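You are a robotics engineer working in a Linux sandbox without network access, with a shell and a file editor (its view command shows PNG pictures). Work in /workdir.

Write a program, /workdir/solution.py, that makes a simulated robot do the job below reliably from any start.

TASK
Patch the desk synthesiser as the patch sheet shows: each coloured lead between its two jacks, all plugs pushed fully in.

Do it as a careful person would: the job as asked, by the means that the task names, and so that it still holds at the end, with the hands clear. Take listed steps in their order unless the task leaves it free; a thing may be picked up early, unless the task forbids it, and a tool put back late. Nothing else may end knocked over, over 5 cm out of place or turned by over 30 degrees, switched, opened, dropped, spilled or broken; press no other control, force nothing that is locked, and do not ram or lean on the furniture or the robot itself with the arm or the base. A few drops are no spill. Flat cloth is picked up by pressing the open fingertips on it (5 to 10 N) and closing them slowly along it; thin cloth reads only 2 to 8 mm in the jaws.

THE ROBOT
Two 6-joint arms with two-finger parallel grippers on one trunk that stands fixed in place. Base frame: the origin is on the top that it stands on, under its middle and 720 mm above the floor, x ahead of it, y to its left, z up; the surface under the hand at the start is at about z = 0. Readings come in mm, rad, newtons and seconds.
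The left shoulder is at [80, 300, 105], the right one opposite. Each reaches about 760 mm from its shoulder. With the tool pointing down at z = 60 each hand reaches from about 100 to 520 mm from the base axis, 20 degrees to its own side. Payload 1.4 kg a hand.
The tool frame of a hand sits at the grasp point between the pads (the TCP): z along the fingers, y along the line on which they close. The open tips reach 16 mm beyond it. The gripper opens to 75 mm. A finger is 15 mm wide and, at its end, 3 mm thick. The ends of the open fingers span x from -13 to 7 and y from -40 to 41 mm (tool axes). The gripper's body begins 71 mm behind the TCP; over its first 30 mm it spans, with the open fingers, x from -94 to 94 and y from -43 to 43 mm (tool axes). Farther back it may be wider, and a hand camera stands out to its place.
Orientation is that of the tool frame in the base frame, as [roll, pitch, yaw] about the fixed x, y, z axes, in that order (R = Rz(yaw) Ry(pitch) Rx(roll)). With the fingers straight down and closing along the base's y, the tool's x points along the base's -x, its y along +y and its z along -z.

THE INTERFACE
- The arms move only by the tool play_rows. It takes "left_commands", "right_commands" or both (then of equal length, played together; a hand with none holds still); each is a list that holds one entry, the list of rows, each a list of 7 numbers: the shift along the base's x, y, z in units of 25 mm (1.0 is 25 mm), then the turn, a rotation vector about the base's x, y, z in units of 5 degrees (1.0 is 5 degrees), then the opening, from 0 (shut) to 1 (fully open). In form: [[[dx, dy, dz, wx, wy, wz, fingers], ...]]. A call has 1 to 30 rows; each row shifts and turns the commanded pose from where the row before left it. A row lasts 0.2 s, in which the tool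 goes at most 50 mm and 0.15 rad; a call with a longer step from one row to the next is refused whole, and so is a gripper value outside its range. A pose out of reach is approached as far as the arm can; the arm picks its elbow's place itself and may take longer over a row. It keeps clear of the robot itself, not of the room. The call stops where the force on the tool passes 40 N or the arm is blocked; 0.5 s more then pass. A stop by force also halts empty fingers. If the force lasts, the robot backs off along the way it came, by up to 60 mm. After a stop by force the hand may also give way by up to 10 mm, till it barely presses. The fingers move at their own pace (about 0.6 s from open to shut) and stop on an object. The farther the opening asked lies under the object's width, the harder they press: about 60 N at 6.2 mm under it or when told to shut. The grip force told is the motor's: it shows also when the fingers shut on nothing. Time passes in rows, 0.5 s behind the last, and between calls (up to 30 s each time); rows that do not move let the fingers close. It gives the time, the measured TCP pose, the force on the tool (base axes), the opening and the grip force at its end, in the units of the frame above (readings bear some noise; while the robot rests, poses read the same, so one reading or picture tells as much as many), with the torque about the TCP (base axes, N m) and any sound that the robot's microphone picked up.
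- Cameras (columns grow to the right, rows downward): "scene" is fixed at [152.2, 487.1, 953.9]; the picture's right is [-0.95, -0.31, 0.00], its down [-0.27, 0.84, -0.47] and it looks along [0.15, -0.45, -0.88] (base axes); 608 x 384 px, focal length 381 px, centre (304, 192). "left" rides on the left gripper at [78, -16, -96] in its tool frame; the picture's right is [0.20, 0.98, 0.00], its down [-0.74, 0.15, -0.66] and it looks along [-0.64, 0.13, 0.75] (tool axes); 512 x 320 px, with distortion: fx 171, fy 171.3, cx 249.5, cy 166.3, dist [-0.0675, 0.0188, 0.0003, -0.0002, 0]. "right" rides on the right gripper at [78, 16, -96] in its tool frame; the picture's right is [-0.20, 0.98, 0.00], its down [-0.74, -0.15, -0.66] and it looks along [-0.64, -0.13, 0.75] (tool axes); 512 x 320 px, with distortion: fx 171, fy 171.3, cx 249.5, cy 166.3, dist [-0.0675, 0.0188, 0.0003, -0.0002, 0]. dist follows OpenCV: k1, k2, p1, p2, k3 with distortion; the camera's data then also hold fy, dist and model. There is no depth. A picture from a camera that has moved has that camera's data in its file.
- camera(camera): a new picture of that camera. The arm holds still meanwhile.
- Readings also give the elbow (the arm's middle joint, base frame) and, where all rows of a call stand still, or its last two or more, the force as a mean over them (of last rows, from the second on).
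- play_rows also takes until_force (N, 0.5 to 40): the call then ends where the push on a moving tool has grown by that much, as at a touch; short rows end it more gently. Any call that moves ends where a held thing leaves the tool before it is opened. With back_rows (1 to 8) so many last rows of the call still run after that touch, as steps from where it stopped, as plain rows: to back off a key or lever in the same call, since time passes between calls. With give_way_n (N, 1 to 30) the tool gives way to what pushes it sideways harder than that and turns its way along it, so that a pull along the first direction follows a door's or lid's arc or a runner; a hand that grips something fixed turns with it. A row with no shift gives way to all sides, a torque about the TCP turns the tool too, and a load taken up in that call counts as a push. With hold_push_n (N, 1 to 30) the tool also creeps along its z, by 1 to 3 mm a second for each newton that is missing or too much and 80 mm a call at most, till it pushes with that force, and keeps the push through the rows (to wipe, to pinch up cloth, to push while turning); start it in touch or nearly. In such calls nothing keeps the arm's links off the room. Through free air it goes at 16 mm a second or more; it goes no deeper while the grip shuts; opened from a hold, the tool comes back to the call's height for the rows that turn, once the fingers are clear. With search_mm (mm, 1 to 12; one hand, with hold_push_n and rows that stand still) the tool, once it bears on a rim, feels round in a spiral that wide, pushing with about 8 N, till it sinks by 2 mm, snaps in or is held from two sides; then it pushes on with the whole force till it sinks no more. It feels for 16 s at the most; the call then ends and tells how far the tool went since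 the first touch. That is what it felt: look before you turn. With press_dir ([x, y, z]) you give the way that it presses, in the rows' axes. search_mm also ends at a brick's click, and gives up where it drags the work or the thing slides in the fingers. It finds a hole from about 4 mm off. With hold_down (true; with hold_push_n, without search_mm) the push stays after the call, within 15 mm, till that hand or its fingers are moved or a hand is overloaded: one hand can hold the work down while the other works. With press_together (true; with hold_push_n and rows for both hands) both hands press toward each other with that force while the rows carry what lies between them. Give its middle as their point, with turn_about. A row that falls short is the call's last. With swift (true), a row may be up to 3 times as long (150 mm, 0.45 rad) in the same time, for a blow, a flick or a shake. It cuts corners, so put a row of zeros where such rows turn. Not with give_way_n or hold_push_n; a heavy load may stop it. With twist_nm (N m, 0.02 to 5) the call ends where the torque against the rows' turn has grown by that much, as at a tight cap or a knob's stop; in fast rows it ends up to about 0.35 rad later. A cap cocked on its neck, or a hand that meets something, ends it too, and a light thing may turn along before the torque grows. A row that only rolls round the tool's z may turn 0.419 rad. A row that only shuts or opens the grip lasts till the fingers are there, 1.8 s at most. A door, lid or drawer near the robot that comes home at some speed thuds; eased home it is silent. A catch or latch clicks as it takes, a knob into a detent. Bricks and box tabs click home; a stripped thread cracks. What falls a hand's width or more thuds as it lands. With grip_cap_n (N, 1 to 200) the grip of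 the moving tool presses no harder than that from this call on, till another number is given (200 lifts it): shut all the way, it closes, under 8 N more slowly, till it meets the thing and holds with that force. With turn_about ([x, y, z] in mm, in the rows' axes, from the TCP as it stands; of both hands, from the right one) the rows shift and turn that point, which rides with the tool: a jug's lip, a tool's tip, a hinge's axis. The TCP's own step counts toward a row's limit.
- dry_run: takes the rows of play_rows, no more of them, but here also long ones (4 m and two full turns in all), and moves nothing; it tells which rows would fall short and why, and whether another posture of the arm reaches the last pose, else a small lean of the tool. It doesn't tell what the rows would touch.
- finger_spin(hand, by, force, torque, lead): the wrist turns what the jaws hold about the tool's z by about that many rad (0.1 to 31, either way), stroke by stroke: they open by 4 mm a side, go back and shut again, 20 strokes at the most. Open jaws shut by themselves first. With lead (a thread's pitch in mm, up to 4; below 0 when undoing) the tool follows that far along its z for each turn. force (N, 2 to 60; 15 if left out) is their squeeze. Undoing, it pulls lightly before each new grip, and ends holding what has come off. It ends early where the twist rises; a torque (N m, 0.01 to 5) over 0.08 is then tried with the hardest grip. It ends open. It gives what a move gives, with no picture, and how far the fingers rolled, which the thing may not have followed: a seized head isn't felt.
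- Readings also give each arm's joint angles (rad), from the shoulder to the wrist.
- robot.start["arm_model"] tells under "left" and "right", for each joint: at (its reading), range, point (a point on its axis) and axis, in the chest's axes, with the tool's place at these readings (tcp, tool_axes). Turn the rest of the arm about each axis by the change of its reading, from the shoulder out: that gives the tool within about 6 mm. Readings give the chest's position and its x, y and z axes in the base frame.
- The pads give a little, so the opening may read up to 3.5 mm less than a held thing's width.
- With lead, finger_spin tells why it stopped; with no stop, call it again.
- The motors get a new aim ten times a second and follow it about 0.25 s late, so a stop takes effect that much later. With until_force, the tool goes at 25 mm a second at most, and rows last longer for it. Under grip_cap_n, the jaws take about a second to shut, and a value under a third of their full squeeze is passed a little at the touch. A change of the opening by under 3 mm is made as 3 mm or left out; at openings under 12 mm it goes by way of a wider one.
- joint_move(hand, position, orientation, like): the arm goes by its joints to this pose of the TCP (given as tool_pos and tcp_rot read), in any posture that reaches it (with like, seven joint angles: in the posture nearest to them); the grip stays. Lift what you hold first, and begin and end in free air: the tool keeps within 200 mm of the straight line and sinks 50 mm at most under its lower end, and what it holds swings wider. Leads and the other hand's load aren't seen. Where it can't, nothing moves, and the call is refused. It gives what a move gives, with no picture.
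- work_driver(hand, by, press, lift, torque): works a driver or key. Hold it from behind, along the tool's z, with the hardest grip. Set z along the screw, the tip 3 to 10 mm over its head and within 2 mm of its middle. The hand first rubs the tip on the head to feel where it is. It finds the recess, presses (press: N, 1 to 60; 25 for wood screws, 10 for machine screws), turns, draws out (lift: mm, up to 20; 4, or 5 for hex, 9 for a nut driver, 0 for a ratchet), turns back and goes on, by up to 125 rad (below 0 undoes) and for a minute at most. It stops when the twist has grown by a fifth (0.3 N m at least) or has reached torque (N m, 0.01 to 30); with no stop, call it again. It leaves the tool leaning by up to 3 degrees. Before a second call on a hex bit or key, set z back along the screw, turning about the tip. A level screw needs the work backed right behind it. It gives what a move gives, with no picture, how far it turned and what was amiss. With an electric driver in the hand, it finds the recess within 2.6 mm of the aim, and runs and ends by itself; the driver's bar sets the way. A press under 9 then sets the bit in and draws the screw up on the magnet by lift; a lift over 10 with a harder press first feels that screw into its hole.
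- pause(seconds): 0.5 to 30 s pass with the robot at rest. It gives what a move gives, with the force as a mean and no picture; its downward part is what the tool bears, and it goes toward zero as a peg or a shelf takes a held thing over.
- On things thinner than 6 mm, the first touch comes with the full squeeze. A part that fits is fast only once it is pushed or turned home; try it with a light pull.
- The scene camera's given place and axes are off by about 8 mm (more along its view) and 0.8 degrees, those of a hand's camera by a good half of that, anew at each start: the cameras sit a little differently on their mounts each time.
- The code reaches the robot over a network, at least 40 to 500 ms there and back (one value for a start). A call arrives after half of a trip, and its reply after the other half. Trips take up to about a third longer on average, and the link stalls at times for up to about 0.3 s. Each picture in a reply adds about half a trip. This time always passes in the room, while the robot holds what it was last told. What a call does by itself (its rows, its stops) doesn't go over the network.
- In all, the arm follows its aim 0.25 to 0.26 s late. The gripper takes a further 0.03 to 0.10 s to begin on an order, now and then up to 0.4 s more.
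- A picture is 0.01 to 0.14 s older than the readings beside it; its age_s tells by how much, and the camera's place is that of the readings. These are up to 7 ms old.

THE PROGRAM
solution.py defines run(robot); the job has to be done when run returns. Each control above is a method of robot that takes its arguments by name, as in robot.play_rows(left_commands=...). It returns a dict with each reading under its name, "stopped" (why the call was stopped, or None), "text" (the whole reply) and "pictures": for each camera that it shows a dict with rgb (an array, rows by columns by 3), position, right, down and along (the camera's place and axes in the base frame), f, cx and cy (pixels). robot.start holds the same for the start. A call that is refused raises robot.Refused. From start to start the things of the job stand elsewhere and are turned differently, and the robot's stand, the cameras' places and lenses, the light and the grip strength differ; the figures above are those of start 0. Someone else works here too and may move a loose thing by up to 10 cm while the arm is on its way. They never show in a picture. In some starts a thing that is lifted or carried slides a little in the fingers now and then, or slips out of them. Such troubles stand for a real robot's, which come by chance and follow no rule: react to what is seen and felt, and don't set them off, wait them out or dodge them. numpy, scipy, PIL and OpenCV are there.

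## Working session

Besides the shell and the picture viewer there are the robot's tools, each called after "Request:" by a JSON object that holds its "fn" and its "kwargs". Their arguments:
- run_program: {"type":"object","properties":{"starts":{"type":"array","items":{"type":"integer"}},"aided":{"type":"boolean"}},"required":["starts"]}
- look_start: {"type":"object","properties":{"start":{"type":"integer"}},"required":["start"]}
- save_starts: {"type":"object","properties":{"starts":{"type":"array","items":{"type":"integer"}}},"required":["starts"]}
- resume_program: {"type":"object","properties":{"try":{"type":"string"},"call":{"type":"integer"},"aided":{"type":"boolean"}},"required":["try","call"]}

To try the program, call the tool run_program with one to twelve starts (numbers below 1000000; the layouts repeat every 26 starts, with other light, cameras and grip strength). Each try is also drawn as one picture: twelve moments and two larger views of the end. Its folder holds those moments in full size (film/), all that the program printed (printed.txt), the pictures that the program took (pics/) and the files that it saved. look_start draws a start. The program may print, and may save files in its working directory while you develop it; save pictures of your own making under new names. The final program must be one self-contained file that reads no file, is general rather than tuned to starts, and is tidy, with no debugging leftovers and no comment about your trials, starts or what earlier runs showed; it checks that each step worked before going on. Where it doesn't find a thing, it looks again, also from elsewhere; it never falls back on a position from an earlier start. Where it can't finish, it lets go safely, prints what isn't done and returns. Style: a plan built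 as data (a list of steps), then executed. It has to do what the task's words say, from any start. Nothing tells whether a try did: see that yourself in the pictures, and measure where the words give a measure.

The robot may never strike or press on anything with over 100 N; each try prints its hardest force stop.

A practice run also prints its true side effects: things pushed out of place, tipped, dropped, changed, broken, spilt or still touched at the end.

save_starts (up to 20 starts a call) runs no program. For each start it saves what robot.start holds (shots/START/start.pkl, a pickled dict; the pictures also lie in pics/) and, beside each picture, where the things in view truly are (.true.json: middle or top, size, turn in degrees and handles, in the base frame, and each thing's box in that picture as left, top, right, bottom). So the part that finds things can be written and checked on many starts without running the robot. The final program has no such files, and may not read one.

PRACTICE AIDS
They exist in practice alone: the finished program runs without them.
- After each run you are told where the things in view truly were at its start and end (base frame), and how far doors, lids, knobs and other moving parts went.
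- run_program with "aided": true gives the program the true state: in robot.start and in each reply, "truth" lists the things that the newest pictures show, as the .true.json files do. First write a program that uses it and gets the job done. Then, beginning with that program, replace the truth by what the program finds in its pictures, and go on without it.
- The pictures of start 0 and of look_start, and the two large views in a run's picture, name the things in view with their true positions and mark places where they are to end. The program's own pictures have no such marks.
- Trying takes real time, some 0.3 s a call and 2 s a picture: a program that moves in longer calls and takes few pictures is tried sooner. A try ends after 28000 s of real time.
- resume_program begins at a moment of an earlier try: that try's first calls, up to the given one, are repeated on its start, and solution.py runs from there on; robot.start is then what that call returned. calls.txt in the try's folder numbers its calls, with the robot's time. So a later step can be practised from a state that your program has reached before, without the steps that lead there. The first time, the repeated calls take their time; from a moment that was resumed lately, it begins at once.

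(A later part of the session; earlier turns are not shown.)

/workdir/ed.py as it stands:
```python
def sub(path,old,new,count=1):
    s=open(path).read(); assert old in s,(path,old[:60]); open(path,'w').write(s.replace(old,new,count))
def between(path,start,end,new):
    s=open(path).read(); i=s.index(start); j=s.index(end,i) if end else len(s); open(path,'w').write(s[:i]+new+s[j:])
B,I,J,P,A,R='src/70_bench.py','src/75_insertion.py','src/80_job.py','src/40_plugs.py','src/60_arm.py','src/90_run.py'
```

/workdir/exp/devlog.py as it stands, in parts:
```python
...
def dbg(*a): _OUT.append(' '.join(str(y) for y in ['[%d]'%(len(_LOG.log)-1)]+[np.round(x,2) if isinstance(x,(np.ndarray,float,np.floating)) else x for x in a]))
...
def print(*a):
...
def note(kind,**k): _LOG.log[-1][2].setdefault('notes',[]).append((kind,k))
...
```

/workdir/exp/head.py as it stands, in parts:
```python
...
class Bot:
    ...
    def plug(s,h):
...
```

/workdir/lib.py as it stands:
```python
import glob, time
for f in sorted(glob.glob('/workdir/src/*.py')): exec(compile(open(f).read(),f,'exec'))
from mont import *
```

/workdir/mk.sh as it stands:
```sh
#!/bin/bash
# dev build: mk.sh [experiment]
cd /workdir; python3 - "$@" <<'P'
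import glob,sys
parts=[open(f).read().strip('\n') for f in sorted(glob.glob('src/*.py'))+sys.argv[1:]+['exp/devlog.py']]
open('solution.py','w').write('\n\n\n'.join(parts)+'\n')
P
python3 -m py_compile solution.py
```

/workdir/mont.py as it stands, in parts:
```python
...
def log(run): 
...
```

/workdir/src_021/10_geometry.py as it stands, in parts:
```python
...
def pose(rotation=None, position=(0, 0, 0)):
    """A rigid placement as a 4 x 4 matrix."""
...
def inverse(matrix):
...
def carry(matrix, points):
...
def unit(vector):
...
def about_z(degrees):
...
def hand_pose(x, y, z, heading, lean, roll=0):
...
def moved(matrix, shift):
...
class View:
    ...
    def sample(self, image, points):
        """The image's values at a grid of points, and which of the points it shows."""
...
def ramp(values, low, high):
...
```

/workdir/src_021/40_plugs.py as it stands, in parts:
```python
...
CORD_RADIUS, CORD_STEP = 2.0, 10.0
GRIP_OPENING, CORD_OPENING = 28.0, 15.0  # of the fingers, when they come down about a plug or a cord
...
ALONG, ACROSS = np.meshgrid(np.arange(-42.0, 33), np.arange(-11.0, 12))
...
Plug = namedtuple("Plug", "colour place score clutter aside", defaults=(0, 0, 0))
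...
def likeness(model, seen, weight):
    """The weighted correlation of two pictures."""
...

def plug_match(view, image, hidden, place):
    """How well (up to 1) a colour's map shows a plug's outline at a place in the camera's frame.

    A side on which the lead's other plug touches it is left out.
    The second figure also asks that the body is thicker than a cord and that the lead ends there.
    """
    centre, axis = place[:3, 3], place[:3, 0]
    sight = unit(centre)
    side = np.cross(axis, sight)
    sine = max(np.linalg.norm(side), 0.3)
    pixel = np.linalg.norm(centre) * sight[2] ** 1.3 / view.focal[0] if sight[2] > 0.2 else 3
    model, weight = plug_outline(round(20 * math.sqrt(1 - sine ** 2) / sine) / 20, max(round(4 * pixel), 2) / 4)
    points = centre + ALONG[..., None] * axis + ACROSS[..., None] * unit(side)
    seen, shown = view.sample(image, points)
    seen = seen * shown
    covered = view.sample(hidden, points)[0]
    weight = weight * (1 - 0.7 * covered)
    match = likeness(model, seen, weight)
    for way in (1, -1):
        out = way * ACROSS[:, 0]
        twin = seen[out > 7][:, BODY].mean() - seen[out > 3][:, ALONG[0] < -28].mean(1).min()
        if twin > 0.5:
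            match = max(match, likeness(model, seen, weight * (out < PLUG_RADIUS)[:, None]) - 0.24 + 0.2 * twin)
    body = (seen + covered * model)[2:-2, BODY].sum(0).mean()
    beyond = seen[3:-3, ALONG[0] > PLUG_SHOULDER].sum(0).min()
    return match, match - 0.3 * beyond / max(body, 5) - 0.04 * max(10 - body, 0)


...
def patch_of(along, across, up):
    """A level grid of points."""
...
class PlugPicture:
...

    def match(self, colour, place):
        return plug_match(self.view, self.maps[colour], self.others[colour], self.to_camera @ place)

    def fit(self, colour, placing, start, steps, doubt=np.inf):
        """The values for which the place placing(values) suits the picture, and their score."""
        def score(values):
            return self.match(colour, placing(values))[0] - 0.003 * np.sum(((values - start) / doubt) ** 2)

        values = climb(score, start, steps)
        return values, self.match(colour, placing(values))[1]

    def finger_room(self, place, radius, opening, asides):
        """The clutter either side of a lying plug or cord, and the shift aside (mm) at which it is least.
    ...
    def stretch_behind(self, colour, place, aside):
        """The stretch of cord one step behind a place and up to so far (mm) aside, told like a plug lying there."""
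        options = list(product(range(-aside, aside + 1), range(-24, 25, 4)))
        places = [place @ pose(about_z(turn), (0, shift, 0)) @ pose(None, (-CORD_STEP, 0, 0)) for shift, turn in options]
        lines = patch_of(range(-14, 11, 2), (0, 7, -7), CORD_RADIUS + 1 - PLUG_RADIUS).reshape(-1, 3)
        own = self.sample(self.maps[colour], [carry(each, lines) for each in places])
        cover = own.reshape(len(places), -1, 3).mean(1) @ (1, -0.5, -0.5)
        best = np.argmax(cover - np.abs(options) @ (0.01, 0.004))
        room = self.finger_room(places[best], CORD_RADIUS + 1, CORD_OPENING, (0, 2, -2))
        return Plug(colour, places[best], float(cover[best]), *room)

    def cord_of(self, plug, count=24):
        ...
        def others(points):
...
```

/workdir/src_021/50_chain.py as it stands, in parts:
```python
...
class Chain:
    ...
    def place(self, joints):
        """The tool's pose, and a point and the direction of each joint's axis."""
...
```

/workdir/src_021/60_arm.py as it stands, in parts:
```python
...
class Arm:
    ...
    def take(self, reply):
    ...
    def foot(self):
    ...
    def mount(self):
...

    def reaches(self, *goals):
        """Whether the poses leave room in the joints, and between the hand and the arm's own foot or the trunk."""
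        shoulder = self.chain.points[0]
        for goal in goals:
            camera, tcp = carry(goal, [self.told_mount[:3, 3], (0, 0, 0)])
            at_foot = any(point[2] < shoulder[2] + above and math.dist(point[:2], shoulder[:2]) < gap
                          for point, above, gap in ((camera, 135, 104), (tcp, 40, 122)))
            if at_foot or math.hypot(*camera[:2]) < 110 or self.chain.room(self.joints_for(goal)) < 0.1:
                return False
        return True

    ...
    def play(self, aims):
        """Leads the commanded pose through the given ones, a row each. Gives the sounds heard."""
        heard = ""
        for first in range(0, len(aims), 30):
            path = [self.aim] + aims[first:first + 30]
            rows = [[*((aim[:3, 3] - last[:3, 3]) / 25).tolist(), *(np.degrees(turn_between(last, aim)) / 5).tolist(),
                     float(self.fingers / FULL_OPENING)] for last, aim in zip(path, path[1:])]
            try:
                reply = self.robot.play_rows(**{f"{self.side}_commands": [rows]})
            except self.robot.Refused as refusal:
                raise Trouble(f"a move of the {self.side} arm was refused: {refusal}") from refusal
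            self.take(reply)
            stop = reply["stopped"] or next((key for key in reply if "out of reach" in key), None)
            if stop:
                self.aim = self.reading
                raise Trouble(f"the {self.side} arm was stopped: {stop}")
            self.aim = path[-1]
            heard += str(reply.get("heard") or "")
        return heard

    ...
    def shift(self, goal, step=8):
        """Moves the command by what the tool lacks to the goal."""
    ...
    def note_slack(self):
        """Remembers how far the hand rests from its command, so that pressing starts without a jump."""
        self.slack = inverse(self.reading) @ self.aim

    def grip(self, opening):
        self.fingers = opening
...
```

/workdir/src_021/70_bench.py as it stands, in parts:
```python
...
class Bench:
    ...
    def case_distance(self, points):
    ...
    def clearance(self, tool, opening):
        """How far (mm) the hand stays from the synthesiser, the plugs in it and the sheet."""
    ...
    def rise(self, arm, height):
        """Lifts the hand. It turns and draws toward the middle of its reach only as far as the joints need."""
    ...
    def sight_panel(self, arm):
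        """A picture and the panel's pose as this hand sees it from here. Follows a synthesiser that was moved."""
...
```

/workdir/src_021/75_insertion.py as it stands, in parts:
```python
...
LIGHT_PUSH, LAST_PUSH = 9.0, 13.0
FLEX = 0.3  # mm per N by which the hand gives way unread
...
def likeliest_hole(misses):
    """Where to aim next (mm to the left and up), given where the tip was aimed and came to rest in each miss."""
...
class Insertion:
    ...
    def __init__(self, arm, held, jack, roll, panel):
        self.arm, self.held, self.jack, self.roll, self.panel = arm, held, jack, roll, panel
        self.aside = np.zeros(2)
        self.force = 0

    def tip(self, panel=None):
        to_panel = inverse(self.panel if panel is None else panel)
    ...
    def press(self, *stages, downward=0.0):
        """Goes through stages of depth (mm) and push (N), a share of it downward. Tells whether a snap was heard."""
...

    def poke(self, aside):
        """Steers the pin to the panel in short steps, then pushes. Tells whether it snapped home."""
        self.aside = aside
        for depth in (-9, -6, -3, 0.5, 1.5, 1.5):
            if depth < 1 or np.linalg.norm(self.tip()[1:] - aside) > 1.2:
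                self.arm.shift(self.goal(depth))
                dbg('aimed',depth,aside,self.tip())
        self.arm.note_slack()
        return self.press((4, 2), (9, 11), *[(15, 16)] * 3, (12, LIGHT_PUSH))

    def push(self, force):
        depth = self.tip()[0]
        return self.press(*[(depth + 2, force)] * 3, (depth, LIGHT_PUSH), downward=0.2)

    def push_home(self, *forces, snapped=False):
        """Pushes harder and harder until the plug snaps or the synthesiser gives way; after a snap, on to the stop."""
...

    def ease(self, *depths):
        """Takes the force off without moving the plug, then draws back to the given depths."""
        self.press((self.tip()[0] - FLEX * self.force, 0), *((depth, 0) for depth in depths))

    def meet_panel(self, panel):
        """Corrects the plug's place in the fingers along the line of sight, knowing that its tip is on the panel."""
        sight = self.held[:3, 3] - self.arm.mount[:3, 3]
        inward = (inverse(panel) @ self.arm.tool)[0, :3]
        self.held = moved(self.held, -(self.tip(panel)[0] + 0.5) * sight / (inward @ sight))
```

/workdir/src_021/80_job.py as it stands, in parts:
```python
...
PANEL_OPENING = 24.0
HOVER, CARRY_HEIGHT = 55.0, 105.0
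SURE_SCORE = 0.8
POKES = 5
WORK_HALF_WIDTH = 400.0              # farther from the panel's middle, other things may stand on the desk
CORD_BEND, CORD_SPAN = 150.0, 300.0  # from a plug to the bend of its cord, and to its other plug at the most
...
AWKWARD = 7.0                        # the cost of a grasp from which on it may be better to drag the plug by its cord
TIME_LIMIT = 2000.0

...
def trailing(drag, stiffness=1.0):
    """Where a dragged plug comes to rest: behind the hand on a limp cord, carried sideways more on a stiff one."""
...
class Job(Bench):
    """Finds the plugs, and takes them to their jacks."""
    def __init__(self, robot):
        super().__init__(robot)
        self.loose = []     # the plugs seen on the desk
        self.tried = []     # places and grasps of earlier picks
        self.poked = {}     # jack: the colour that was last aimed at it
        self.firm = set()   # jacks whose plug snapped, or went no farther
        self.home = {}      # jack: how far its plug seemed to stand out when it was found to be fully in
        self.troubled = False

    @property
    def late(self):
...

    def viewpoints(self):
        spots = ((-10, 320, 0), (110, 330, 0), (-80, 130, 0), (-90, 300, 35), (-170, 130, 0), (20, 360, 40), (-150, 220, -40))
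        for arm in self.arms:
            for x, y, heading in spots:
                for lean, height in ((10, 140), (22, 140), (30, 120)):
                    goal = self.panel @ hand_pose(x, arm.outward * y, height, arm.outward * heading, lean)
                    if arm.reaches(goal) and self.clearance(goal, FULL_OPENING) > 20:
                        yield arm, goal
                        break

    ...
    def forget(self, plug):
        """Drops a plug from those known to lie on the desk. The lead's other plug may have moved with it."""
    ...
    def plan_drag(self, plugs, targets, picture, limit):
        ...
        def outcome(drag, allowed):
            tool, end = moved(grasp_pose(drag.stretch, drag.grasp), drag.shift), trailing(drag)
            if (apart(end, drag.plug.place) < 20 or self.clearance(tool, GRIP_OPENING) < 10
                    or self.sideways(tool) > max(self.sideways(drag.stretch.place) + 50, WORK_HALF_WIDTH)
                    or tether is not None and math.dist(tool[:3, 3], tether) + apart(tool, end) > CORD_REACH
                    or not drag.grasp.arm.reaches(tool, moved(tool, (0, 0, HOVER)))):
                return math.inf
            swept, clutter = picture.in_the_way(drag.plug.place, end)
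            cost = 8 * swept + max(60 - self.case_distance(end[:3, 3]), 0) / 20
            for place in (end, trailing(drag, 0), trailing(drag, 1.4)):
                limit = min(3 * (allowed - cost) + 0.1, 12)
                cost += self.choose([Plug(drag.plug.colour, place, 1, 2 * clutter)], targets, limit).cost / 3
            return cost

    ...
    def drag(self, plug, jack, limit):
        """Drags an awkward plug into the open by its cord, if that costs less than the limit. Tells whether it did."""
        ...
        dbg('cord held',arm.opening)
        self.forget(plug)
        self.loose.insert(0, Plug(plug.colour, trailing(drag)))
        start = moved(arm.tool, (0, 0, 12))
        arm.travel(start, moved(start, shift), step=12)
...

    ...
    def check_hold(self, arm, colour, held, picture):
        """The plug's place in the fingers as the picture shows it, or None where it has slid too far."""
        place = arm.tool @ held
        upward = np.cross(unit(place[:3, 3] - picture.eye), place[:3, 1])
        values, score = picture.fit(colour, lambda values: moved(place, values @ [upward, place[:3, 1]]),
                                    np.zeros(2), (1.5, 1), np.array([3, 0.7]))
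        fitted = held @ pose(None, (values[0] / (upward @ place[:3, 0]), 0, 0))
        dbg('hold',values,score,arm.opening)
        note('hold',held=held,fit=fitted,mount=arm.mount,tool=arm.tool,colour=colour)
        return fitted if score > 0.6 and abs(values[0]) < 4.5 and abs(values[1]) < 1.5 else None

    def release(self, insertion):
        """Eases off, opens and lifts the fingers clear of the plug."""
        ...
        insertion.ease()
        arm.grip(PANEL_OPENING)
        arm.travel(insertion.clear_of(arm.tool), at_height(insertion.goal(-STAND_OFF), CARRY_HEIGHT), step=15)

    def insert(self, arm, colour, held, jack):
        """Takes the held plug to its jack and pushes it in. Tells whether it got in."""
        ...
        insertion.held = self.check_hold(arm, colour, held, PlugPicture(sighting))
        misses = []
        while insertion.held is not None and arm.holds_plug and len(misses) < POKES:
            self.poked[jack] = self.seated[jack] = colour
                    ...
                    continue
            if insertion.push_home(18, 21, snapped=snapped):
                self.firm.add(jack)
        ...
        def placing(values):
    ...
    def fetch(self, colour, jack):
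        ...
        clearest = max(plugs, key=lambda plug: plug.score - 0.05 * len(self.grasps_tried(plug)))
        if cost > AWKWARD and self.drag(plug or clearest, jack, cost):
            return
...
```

```bash
cd /workdir && cat > tmp/e22.py <<'E'
import sys; sys.path.insert(0,'/workdir')
from ed import *
# 1 rear match
sub(P,'''def plug_match(view, image, hidden, place):
    """How well (up to 1) a colour's map shows a plug's outline at a place in the camera's frame.

    A side on which the lead's other plug touches it is left out.
''','''def plug_match(view, image, hidden, place, rear_only):
    """How well (up to 1) a colour's map shows a plug's outline at a place in the camera's frame.

    A side on which the lead's other plug touches it is left out, and so is the front of a plug between the fingers.
''')
sub(P,'''    match = likeness(model, seen, weight)
    for way''','''    if rear_only:
        return (likeness(model, seen, weight * (1 - ramp(ALONG, -10, -2))),) * 2
    match = likeness(model, seen, weight)
    for way''')
sub(P,'''    def match(self, colour, place):
        return plug_match(self.view, self.maps[colour], self.others[colour], self.to_camera @ place)

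    def fit(self, colour, placing, start, steps, doubt=np.inf):''','''    def match(self, colour, place, rear_only=False):
        return plug_match(self.view, self.maps[colour], self.others[colour], self.to_camera @ place, rear_only)

    def fit(self, colour, placing, start, steps, doubt=np.inf, rear_only=False):''')
sub(P,"return self.match(colour, placing(values))[0] - 0.003","return self.match(colour, placing(values), rear_only)[0] - 0.003")
sub(P,"return values, self.match(colour, placing(values))[1]","return values, self.match(colour, placing(values), rear_only)[1]")
between(J,"        place = arm.tool @ held\n        upward","    def release",'''        place = arm.tool @ held
        upward = np.cross(unit(place[:3, 3] - picture.eye), place[:3, 1])
        (up, aside), score = picture.fit(colour, lambda values: moved(place, values @ [upward, place[:3, 1]]),
                                         np.zeros(2), (1.5, 1), np.array([3, 0.7]), rear_only=True)
        fitted = held @ pose(None, up * SLIDING_WAY / (upward @ place[:3, :3] @ SLIDING_WAY))
        dbg('hold',np.array([up,aside]),score,arm.opening)
        note('hold',held=held,fit=fitted,mount=arm.mount,tool=arm.tool,colour=colour)
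        return fitted if score > 0.7 and abs(up) < 4.5 and abs(aside) < 2 else None

''')
sub(J,"POKES = 5\n","POKES = 6\nSLIDING_WAY = np.array([1, 0, 0.22])  # how a plug mostly shifts in the fingers, in its own frame\n")
# 2, 3 poke
between(I,"    def poke(self, aside):","    def push(self",'''    def steer(self, aside):
        """Steers the pin to the panel in short steps. Tells whether it got there without being stopped early."""
        self.aside, self.force = aside, 0
        for depth in (-9, -6, -3, 0.5, 1.5, 1.5):
            tip = self.tip()
            if depth < 1 or tip[0] < -0.5 or math.dist(tip[1:], aside) > 1.2:
                self.arm.shift(self.goal(depth))
                dbg('aimed',depth,aside,self.tip())
                if depth == -6:
                    self.free_slack = self.arm.note_slack()
                if depth > 1 and self.tip()[0] < -1.2:
                    return False
        return True

    def poke(self):
        """Pushes the pin on from the panel's face. Tells whether it snapped home."""
        self.arm.note_slack()
        return self.press((4, 2), (9, 11), *[(15, 16)] * 3, (12, LIGHT_PUSH))

''')
sub(I,"        self.force = 0\n\n    def tip","        self.force, self.free_slack = 0, np.eye(4)\n        self.misses = []\n\n    def tip")
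between(I,"    def ease(self, *depths):",None,'''    def ease(self, *depths):
        """Takes the force off without moving the plug, then draws back to the given depths."""
        self.press((self.tip()[0] - FLEX * self.force, 0), *((depth, 0) for depth in depths))

    def back_off(self, panel):
        """After a miss. The tip on the panel tells where along the line of sight the plug sits in the fingers."""
        sight = self.held[:3, 3] - self.arm.mount[:3, 3]
        inward = (inverse(panel) @ self.arm.tool)[0, :3]
        tip = self.tip(panel)
        self.held = moved(self.held, -(tip[0] + 0.5) * sight / (inward @ sight))
        self.misses.append(np.array([self.aside, tip[1:]]) + (self.tip(panel) - tip)[1:])
        self.arm.slack = self.free_slack
        self.ease(-11)
''')
sub(A,'''        self.slack = inverse(self.reading) @ self.aim
''','''        self.slack = inverse(self.reading) @ self.aim
        return self.slack
''')
between(J,"        misses = []\n        while insertion.held","            if insertion.push_home(18, 21",'''        while insertion.held is not None and arm.holds_plug and len(insertion.misses) < POKES:
            self.poked[jack] = self.seated[jack] = colour
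            snapped = insertion.steer(likeliest_hole(insertion.misses)) and insertion.poke()
            if not snapped:
                _, panel = self.sight_panel(arm)
                dbg('stuck',insertion.tip(panel),insertion.force)
                if insertion.tip(panel)[0] < 5:
                    insertion.back_off(panel)
                    del self.seated[jack]
                    _, insertion.panel = self.sight_panel(arm)
                    continue
''')
# 4 resync
sub(A,'''            if stop:
                self.aim = self.reading
''','''            if stop:
                self.take(self.robot.pause(seconds=1.0))
                self.aim = self.reading
''')
sub(J,'''                arm.grip(PANEL_OPENING)
            self.rise(arm, CARRY_HEIGHT)
''','''                arm.grip(PANEL_OPENING)
            self.rise(arm, CARRY_HEIGHT)
            arm.aim = arm.reading
''')
# 5 feet
between(A,'        """Whether the poses leave room in the joints',"            if at_foot or",'''        """Whether the poses leave room in the joints, and between the hand and the arms' feet or the trunk."""
        for goal in goals:
            camera, tcp = carry(goal, [self.told_mount[:3, 3], (0, 0, 0)])
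            at_foot = any(point[2] < self.chain.points[0][2] + above and self.foot_distance(point) < gap
                          for point, above, gap in ((camera, 135, 104), (tcp, 40, 122)))
''')
sub(A,"    def reaches(self, *goals):",'''    def foot_distance(self, point):
        """How far (mm) a point is from the upright axis of this arm's foot or its twin's, whichever is nearer."""
        x, y, _ = self.chain.points[0]
        return math.hypot(point[0] - x, abs(point[1]) - abs(y))

    def reaches(self, *goals):''')
# 6 drags
sub(P,'''        room = self.finger_room(places[best], CORD_RADIUS + 1, CORD_OPENING, (0, 2, -2))
        return Plug(colour, places[best], float(cover[best]), *room)
''','''        beside, aside = self.finger_room(places[best], CORD_RADIUS + 1, CORD_OPENING, (0, 2, -2))
        between = self.sample(self.others[colour], carry(places[best], patch_of(range(-17, 8), range(-8, 9), -3))).mean()
        return Plug(colour, places[best], float(cover[best]), beside + 2.5 * float(between), aside)
''')
sub(J,'''            cost = 8 * swept + max(60 - self.case_distance(end[:3, 3]), 0) / 20
''','''            cost = (8 * swept + max(60 - self.case_distance(end[:3, 3]), 0) / 20
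                    + max(200 - drag.grasp.arm.foot_distance(end[:3, 3]), 0) / 30)
''')
E
python3 tmp/e22.py && grep -n "def pause\|pause" -r src | head; cat > tmp/vp.py <<'E'
import sys; sys.path.insert(0,'/workdir')
from lib import *
class R: pass
rb=R(); rb.start=log('021_start36')[0][2]; job=Job(rb)
for px,py,yaw in ((282,100,10),(387,-100,-10),(335,0,0),(282,-100,-10),(387,100,10)):
  job.panel=pose(about_z(yaw),(px,py,0))
  print(px,py,len(list(job.viewpoints())),end=' | ')
  for arm in job.arms:
    for x,y,h in ((220,-60,-95),(230,-30,-110),(260,-120,-120),(200,0,-80),(250,160,100),(280,200,120)):
        print(''.join(str(int(arm.reaches(hand_pose(x,arm.outward*y,z,arm.outward*h,l)) and job.clearance(hand_pose(x,arm.outward*y,z,arm.outward*h,l),75)>20)) for l,z in ((10,140),(22,140),(30,120))),end=' ')
  print()
E
python3 tmp/vp.py
```

```text
src/60_arm.py:108:                self.take(self.robot.pause(seconds=1.0))
282 100 11 | 111 111 001 111 000 000 111 111 001 111 000 000 
387 -100 14 | 111 111 001 111 000 000 111 111 001 111 000 000 
335 0 14 | 111 111 001 111 000 000 111 111 001 111 000 000 
282 -100 11 | 111 111 001 111 000 000 111 111 001 111 000 000 
387 100 14 | 111 111 001 111 000 000 111 111 001 111 000 000 
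```

```bash
cd /workdir && cat > tmp/e22b.py <<'E'
import sys; sys.path.insert(0,'/workdir')
from ed import *
between(J,"    def viewpoints(self):","                    if arm.reaches(goal) and self.clearance(goal, FULL",'''    def viewpoints(self):
        """Poses that show the desk: round the synthesiser, and last toward the other arm's foot."""
        spots = ((-10, 320, 0), (110, 330, 0), (-80, 130, 0), (-90, 300, 35), (-170, 130, 0), (20, 360, 40), (-150, 220, -40))
        for arm in self.arms:
            for frame, x, y, heading in [(self.panel, *spot) for spot in spots] + [(np.eye(4), 220, -60, -95)]:
                for lean, height in ((10, 140), (22, 140), (30, 120)):
                    goal = frame @ hand_pose(x, arm.outward * y, height, arm.outward * heading, lean)
''')
sub(J,"        self.troubled = False\n\n    @property","        self.drags = Counter()\n        self.troubled = False\n\n    @property")
sub(J,"if cost > AWKWARD and self.drag(","if cost > AWKWARD + self.drags[colour] and self.drag(")
sub(J,"        self.forget(plug)\n        self.loose.insert(0, Plug(plug.colour, trailing(drag)))","        self.forget(plug)\n        self.drags[plug.colour] += 1\n        self.loose.insert(0, Plug(plug.colour, trailing(drag)))")
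sub(J,"TIME_LIMIT = 2000.0","TIME_LIMIT = 2400.0")
E
python3 tmp/e22b.py && ./mk.sh && grep -n "DRAG\|drag " runs/021_start36/dbg.txt | head -3; grep -n "^\[1[6-9][0-9]\]" runs/021_start36/dbg.txt | cut -c1-220 | head -30
```

```text
96:[170] drag yellow [ 358.03 -256.55] -55.53 at [ 301.26 -187.2 ] -47.53 right (False, 2, 0, 0, 15.0) [-82.99 -18.36   0.  ] to [ 289.82 -252.15] -33.08 5.48
103:[184] drag yellow [ 279.42 -273.62] -55.41 at [ 234.27 -207.61] -51.41 right (False, 2, 0, 0, 15.0) [-51.2   20.08   0.  ] to [ 235.48 -246.89] -48.56 4.66
110:[198] drag yellow [ 221.44 -255.02] -70.18 at [ 200.74 -198.76] -66.18 right (False, 2, 0, 0, 15.0) [-54.68   5.92   0.  ] to [ 175.29 -242.53] -59.54 3.94
88:[160] aimed 0.5 [0. 1.] [-0.06 -0.06  1.22]
89:[161] press [15 16] [16.21 -1.74  2.54] [-10.2  -0.1   1. ] snap
90:[162] press [18.21 13.  ] [16.4  -1.71  2.13] [-8.9  2.9  3.3] 
91:[163] press [13.7  0. ] [13.53 -0.45  1.73] [0.4 1.5 1.9] 
92:[166] seating 8 [ 0.61 -0.6 ] 0.96
93:[166] STEP yellow lead into SEQUENCER GATE
94:[168] right sees y0.95/0.37-3(357,-256,-53)
95:[170] right sees y0.94/0.50-3(358,-256,-55) y0.67/0.35+0(226,-139,155)
96:[170] drag yellow [ 358.03 -256.55] -55.53 at [ 301.26 -187.2 ] -47.53 right (False, 2, 0, 0, 15.0) [-82.99 -18.36   0.  ] to [ 289.82 -252.15] -33.08 5.48
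97:[172] stretch [ 300.76 -187.68] -43.53 1.0 0.0 0
98:[175] touch -1.12 [ 0.4 -1.9  7.7]
99:[175] down [ 0.2   0.23 -1.11] -1.12
100:[176] cord held 2.5
101:[182] right sees y0.95/1.44-6(278,-272,-54)
102:[184] right sees y0.93/1.46-6(279,-273,-55)
103:[184] drag yellow [ 279.42 -273.62] -55.41 at [ 234.27 -207.61] -51.41 right (False, 2, 0, 0, 15.0) [-51.2   20.08   0.  ] to [ 235.48 -246.89] -48.56 4.66
104:[186] stretch [ 234.27 -207.61] -51.41 1.0 0.0 0
105:[189] touch -1.42 [ 0.5 -0.4  8.6]
106:[189] down [ 0.1   0.28 -1.4 ] -1.42
107:[190] cord held 2.3
108:[196] right sees y0.94/1.33-6(221,-255,-69)
109:[198] right sees y0.94/1.30-6(221,-255,-70)
110:[198] drag yellow [ 221.44 -255.02] -70.18 at [ 200.74 -198.76] -66.18 right (False, 2, 0, 0, 15.0) [-54.68   5.92   0.  ] to [ 175.29 -242.53] -59.54 3.94
```

```bash
cd /workdir && python3 exp/dragt.py 021_start36:170:y:1: 021_start36:184:y:1: 021_start28:274:g:10: 021_start33:172:r:2: 021_start48:195:r:0: 021_start50:287:g:7: 021_start50:380:r:2: 021_start51:485:g:7:
```

```text
021_start36:170:y:1: ['(358,-256,-55)0.94/0.49-3', '(226,-139,155)0.67/0.35+0']
   pick 8.0 ('right', (False, 28, 0, 0, 28.0)) 0.2s 1.6s drag 5.3 ('(358,-256,-55)', 'at', '(301,-187,-47)', '1.00/0.02+0', 'right', (False, 2, 0, 0, 15.0), array([-117.,  -26.,    0.]), '(256,-253,-29)')
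021_start36:184:y:1: ['(279,-273,-55)0.93/1.46-6']
   pick 17.7 ('right', (False, 28, 0, 0, 28.0)) 0.2s 0.5s drag 6.4 ('(279,-273,-55)', 'at', '(197,-160,-55)', '1.00/0.00+0', 'right', (False, 2, 0, 0, 15.0), array([-31.,  45.,   0.]), '(247,-228,-54)')
021_start28:274:g:10: ['(290,-243,-30)0.82/1.69-6', '(283,-256,-43)0.78/1.78+6']
   pick 16.6 ('right', (False, 28, 0, 0, 28.0)) 0.1s 0.3s drag 2.1 ('(290,-243,-30)', 'at', '(254,-225,-30)', '0.98/0.00+0', 'right', (False, 2, 0, 0, 15.0), array([-55.,   0.,   0.]), '(236,-239,-21)')
021_start33:172:r:2: ['(243,379,19)0.95/0.14+6']
   pick 6.3 ('left', (False, 2, 0, 0, 28.0)) 0.1s 2.0s drag 4.1 ('(243,379,19)', 'at', '(206,365,19)', '1.00/0.00+0', 'left', (False, 2, 0, 50, 27.5), array([10., 54.,  0.]), '(249,419,-1)')
021_start48:195:r:0: ['(313,313,55)0.88/1.34-6', '(304,328,50)0.87/1.95+6']
   pick 13.1 ('left', (False, 28, 0, 0, 28.0)) 0.1s 3.5s drag 1.8 ('(304,328,50)', 'at', '(279,296,50)', '0.99/0.00+0', 'left', (False, 2, 0, 0, 15.0), array([-51., -20.,   0.]), '(255,305,45)')
021_start50:287:g:7: ['(328,145,-32)0.93/0.41+3']
   pick inf None 0.1s 0.3s drag 4.5 ('(328,145,-32)', 'at', '(294,167,-28)', '0.99/0.04+0', 'left', (False, 12, 0, 0, 15.0), array([-48.,  27.,   0.]), '(280,172,-32)')
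021_start50:380:r:2: ['(571,311,41)0.96/0.01+0']
   pick 6.3 ('left', (False, 12, -12, 0, 28.0)) 0.1s 2.1s drag 6.3 None
021_start51:485:g:7: ['(302,-264,-16)0.87/0.00+0']
   pick 0.8 ('right', (False, 28, 12, 0, 28.0)) 0.1s 0.7s drag 0.8 None
```

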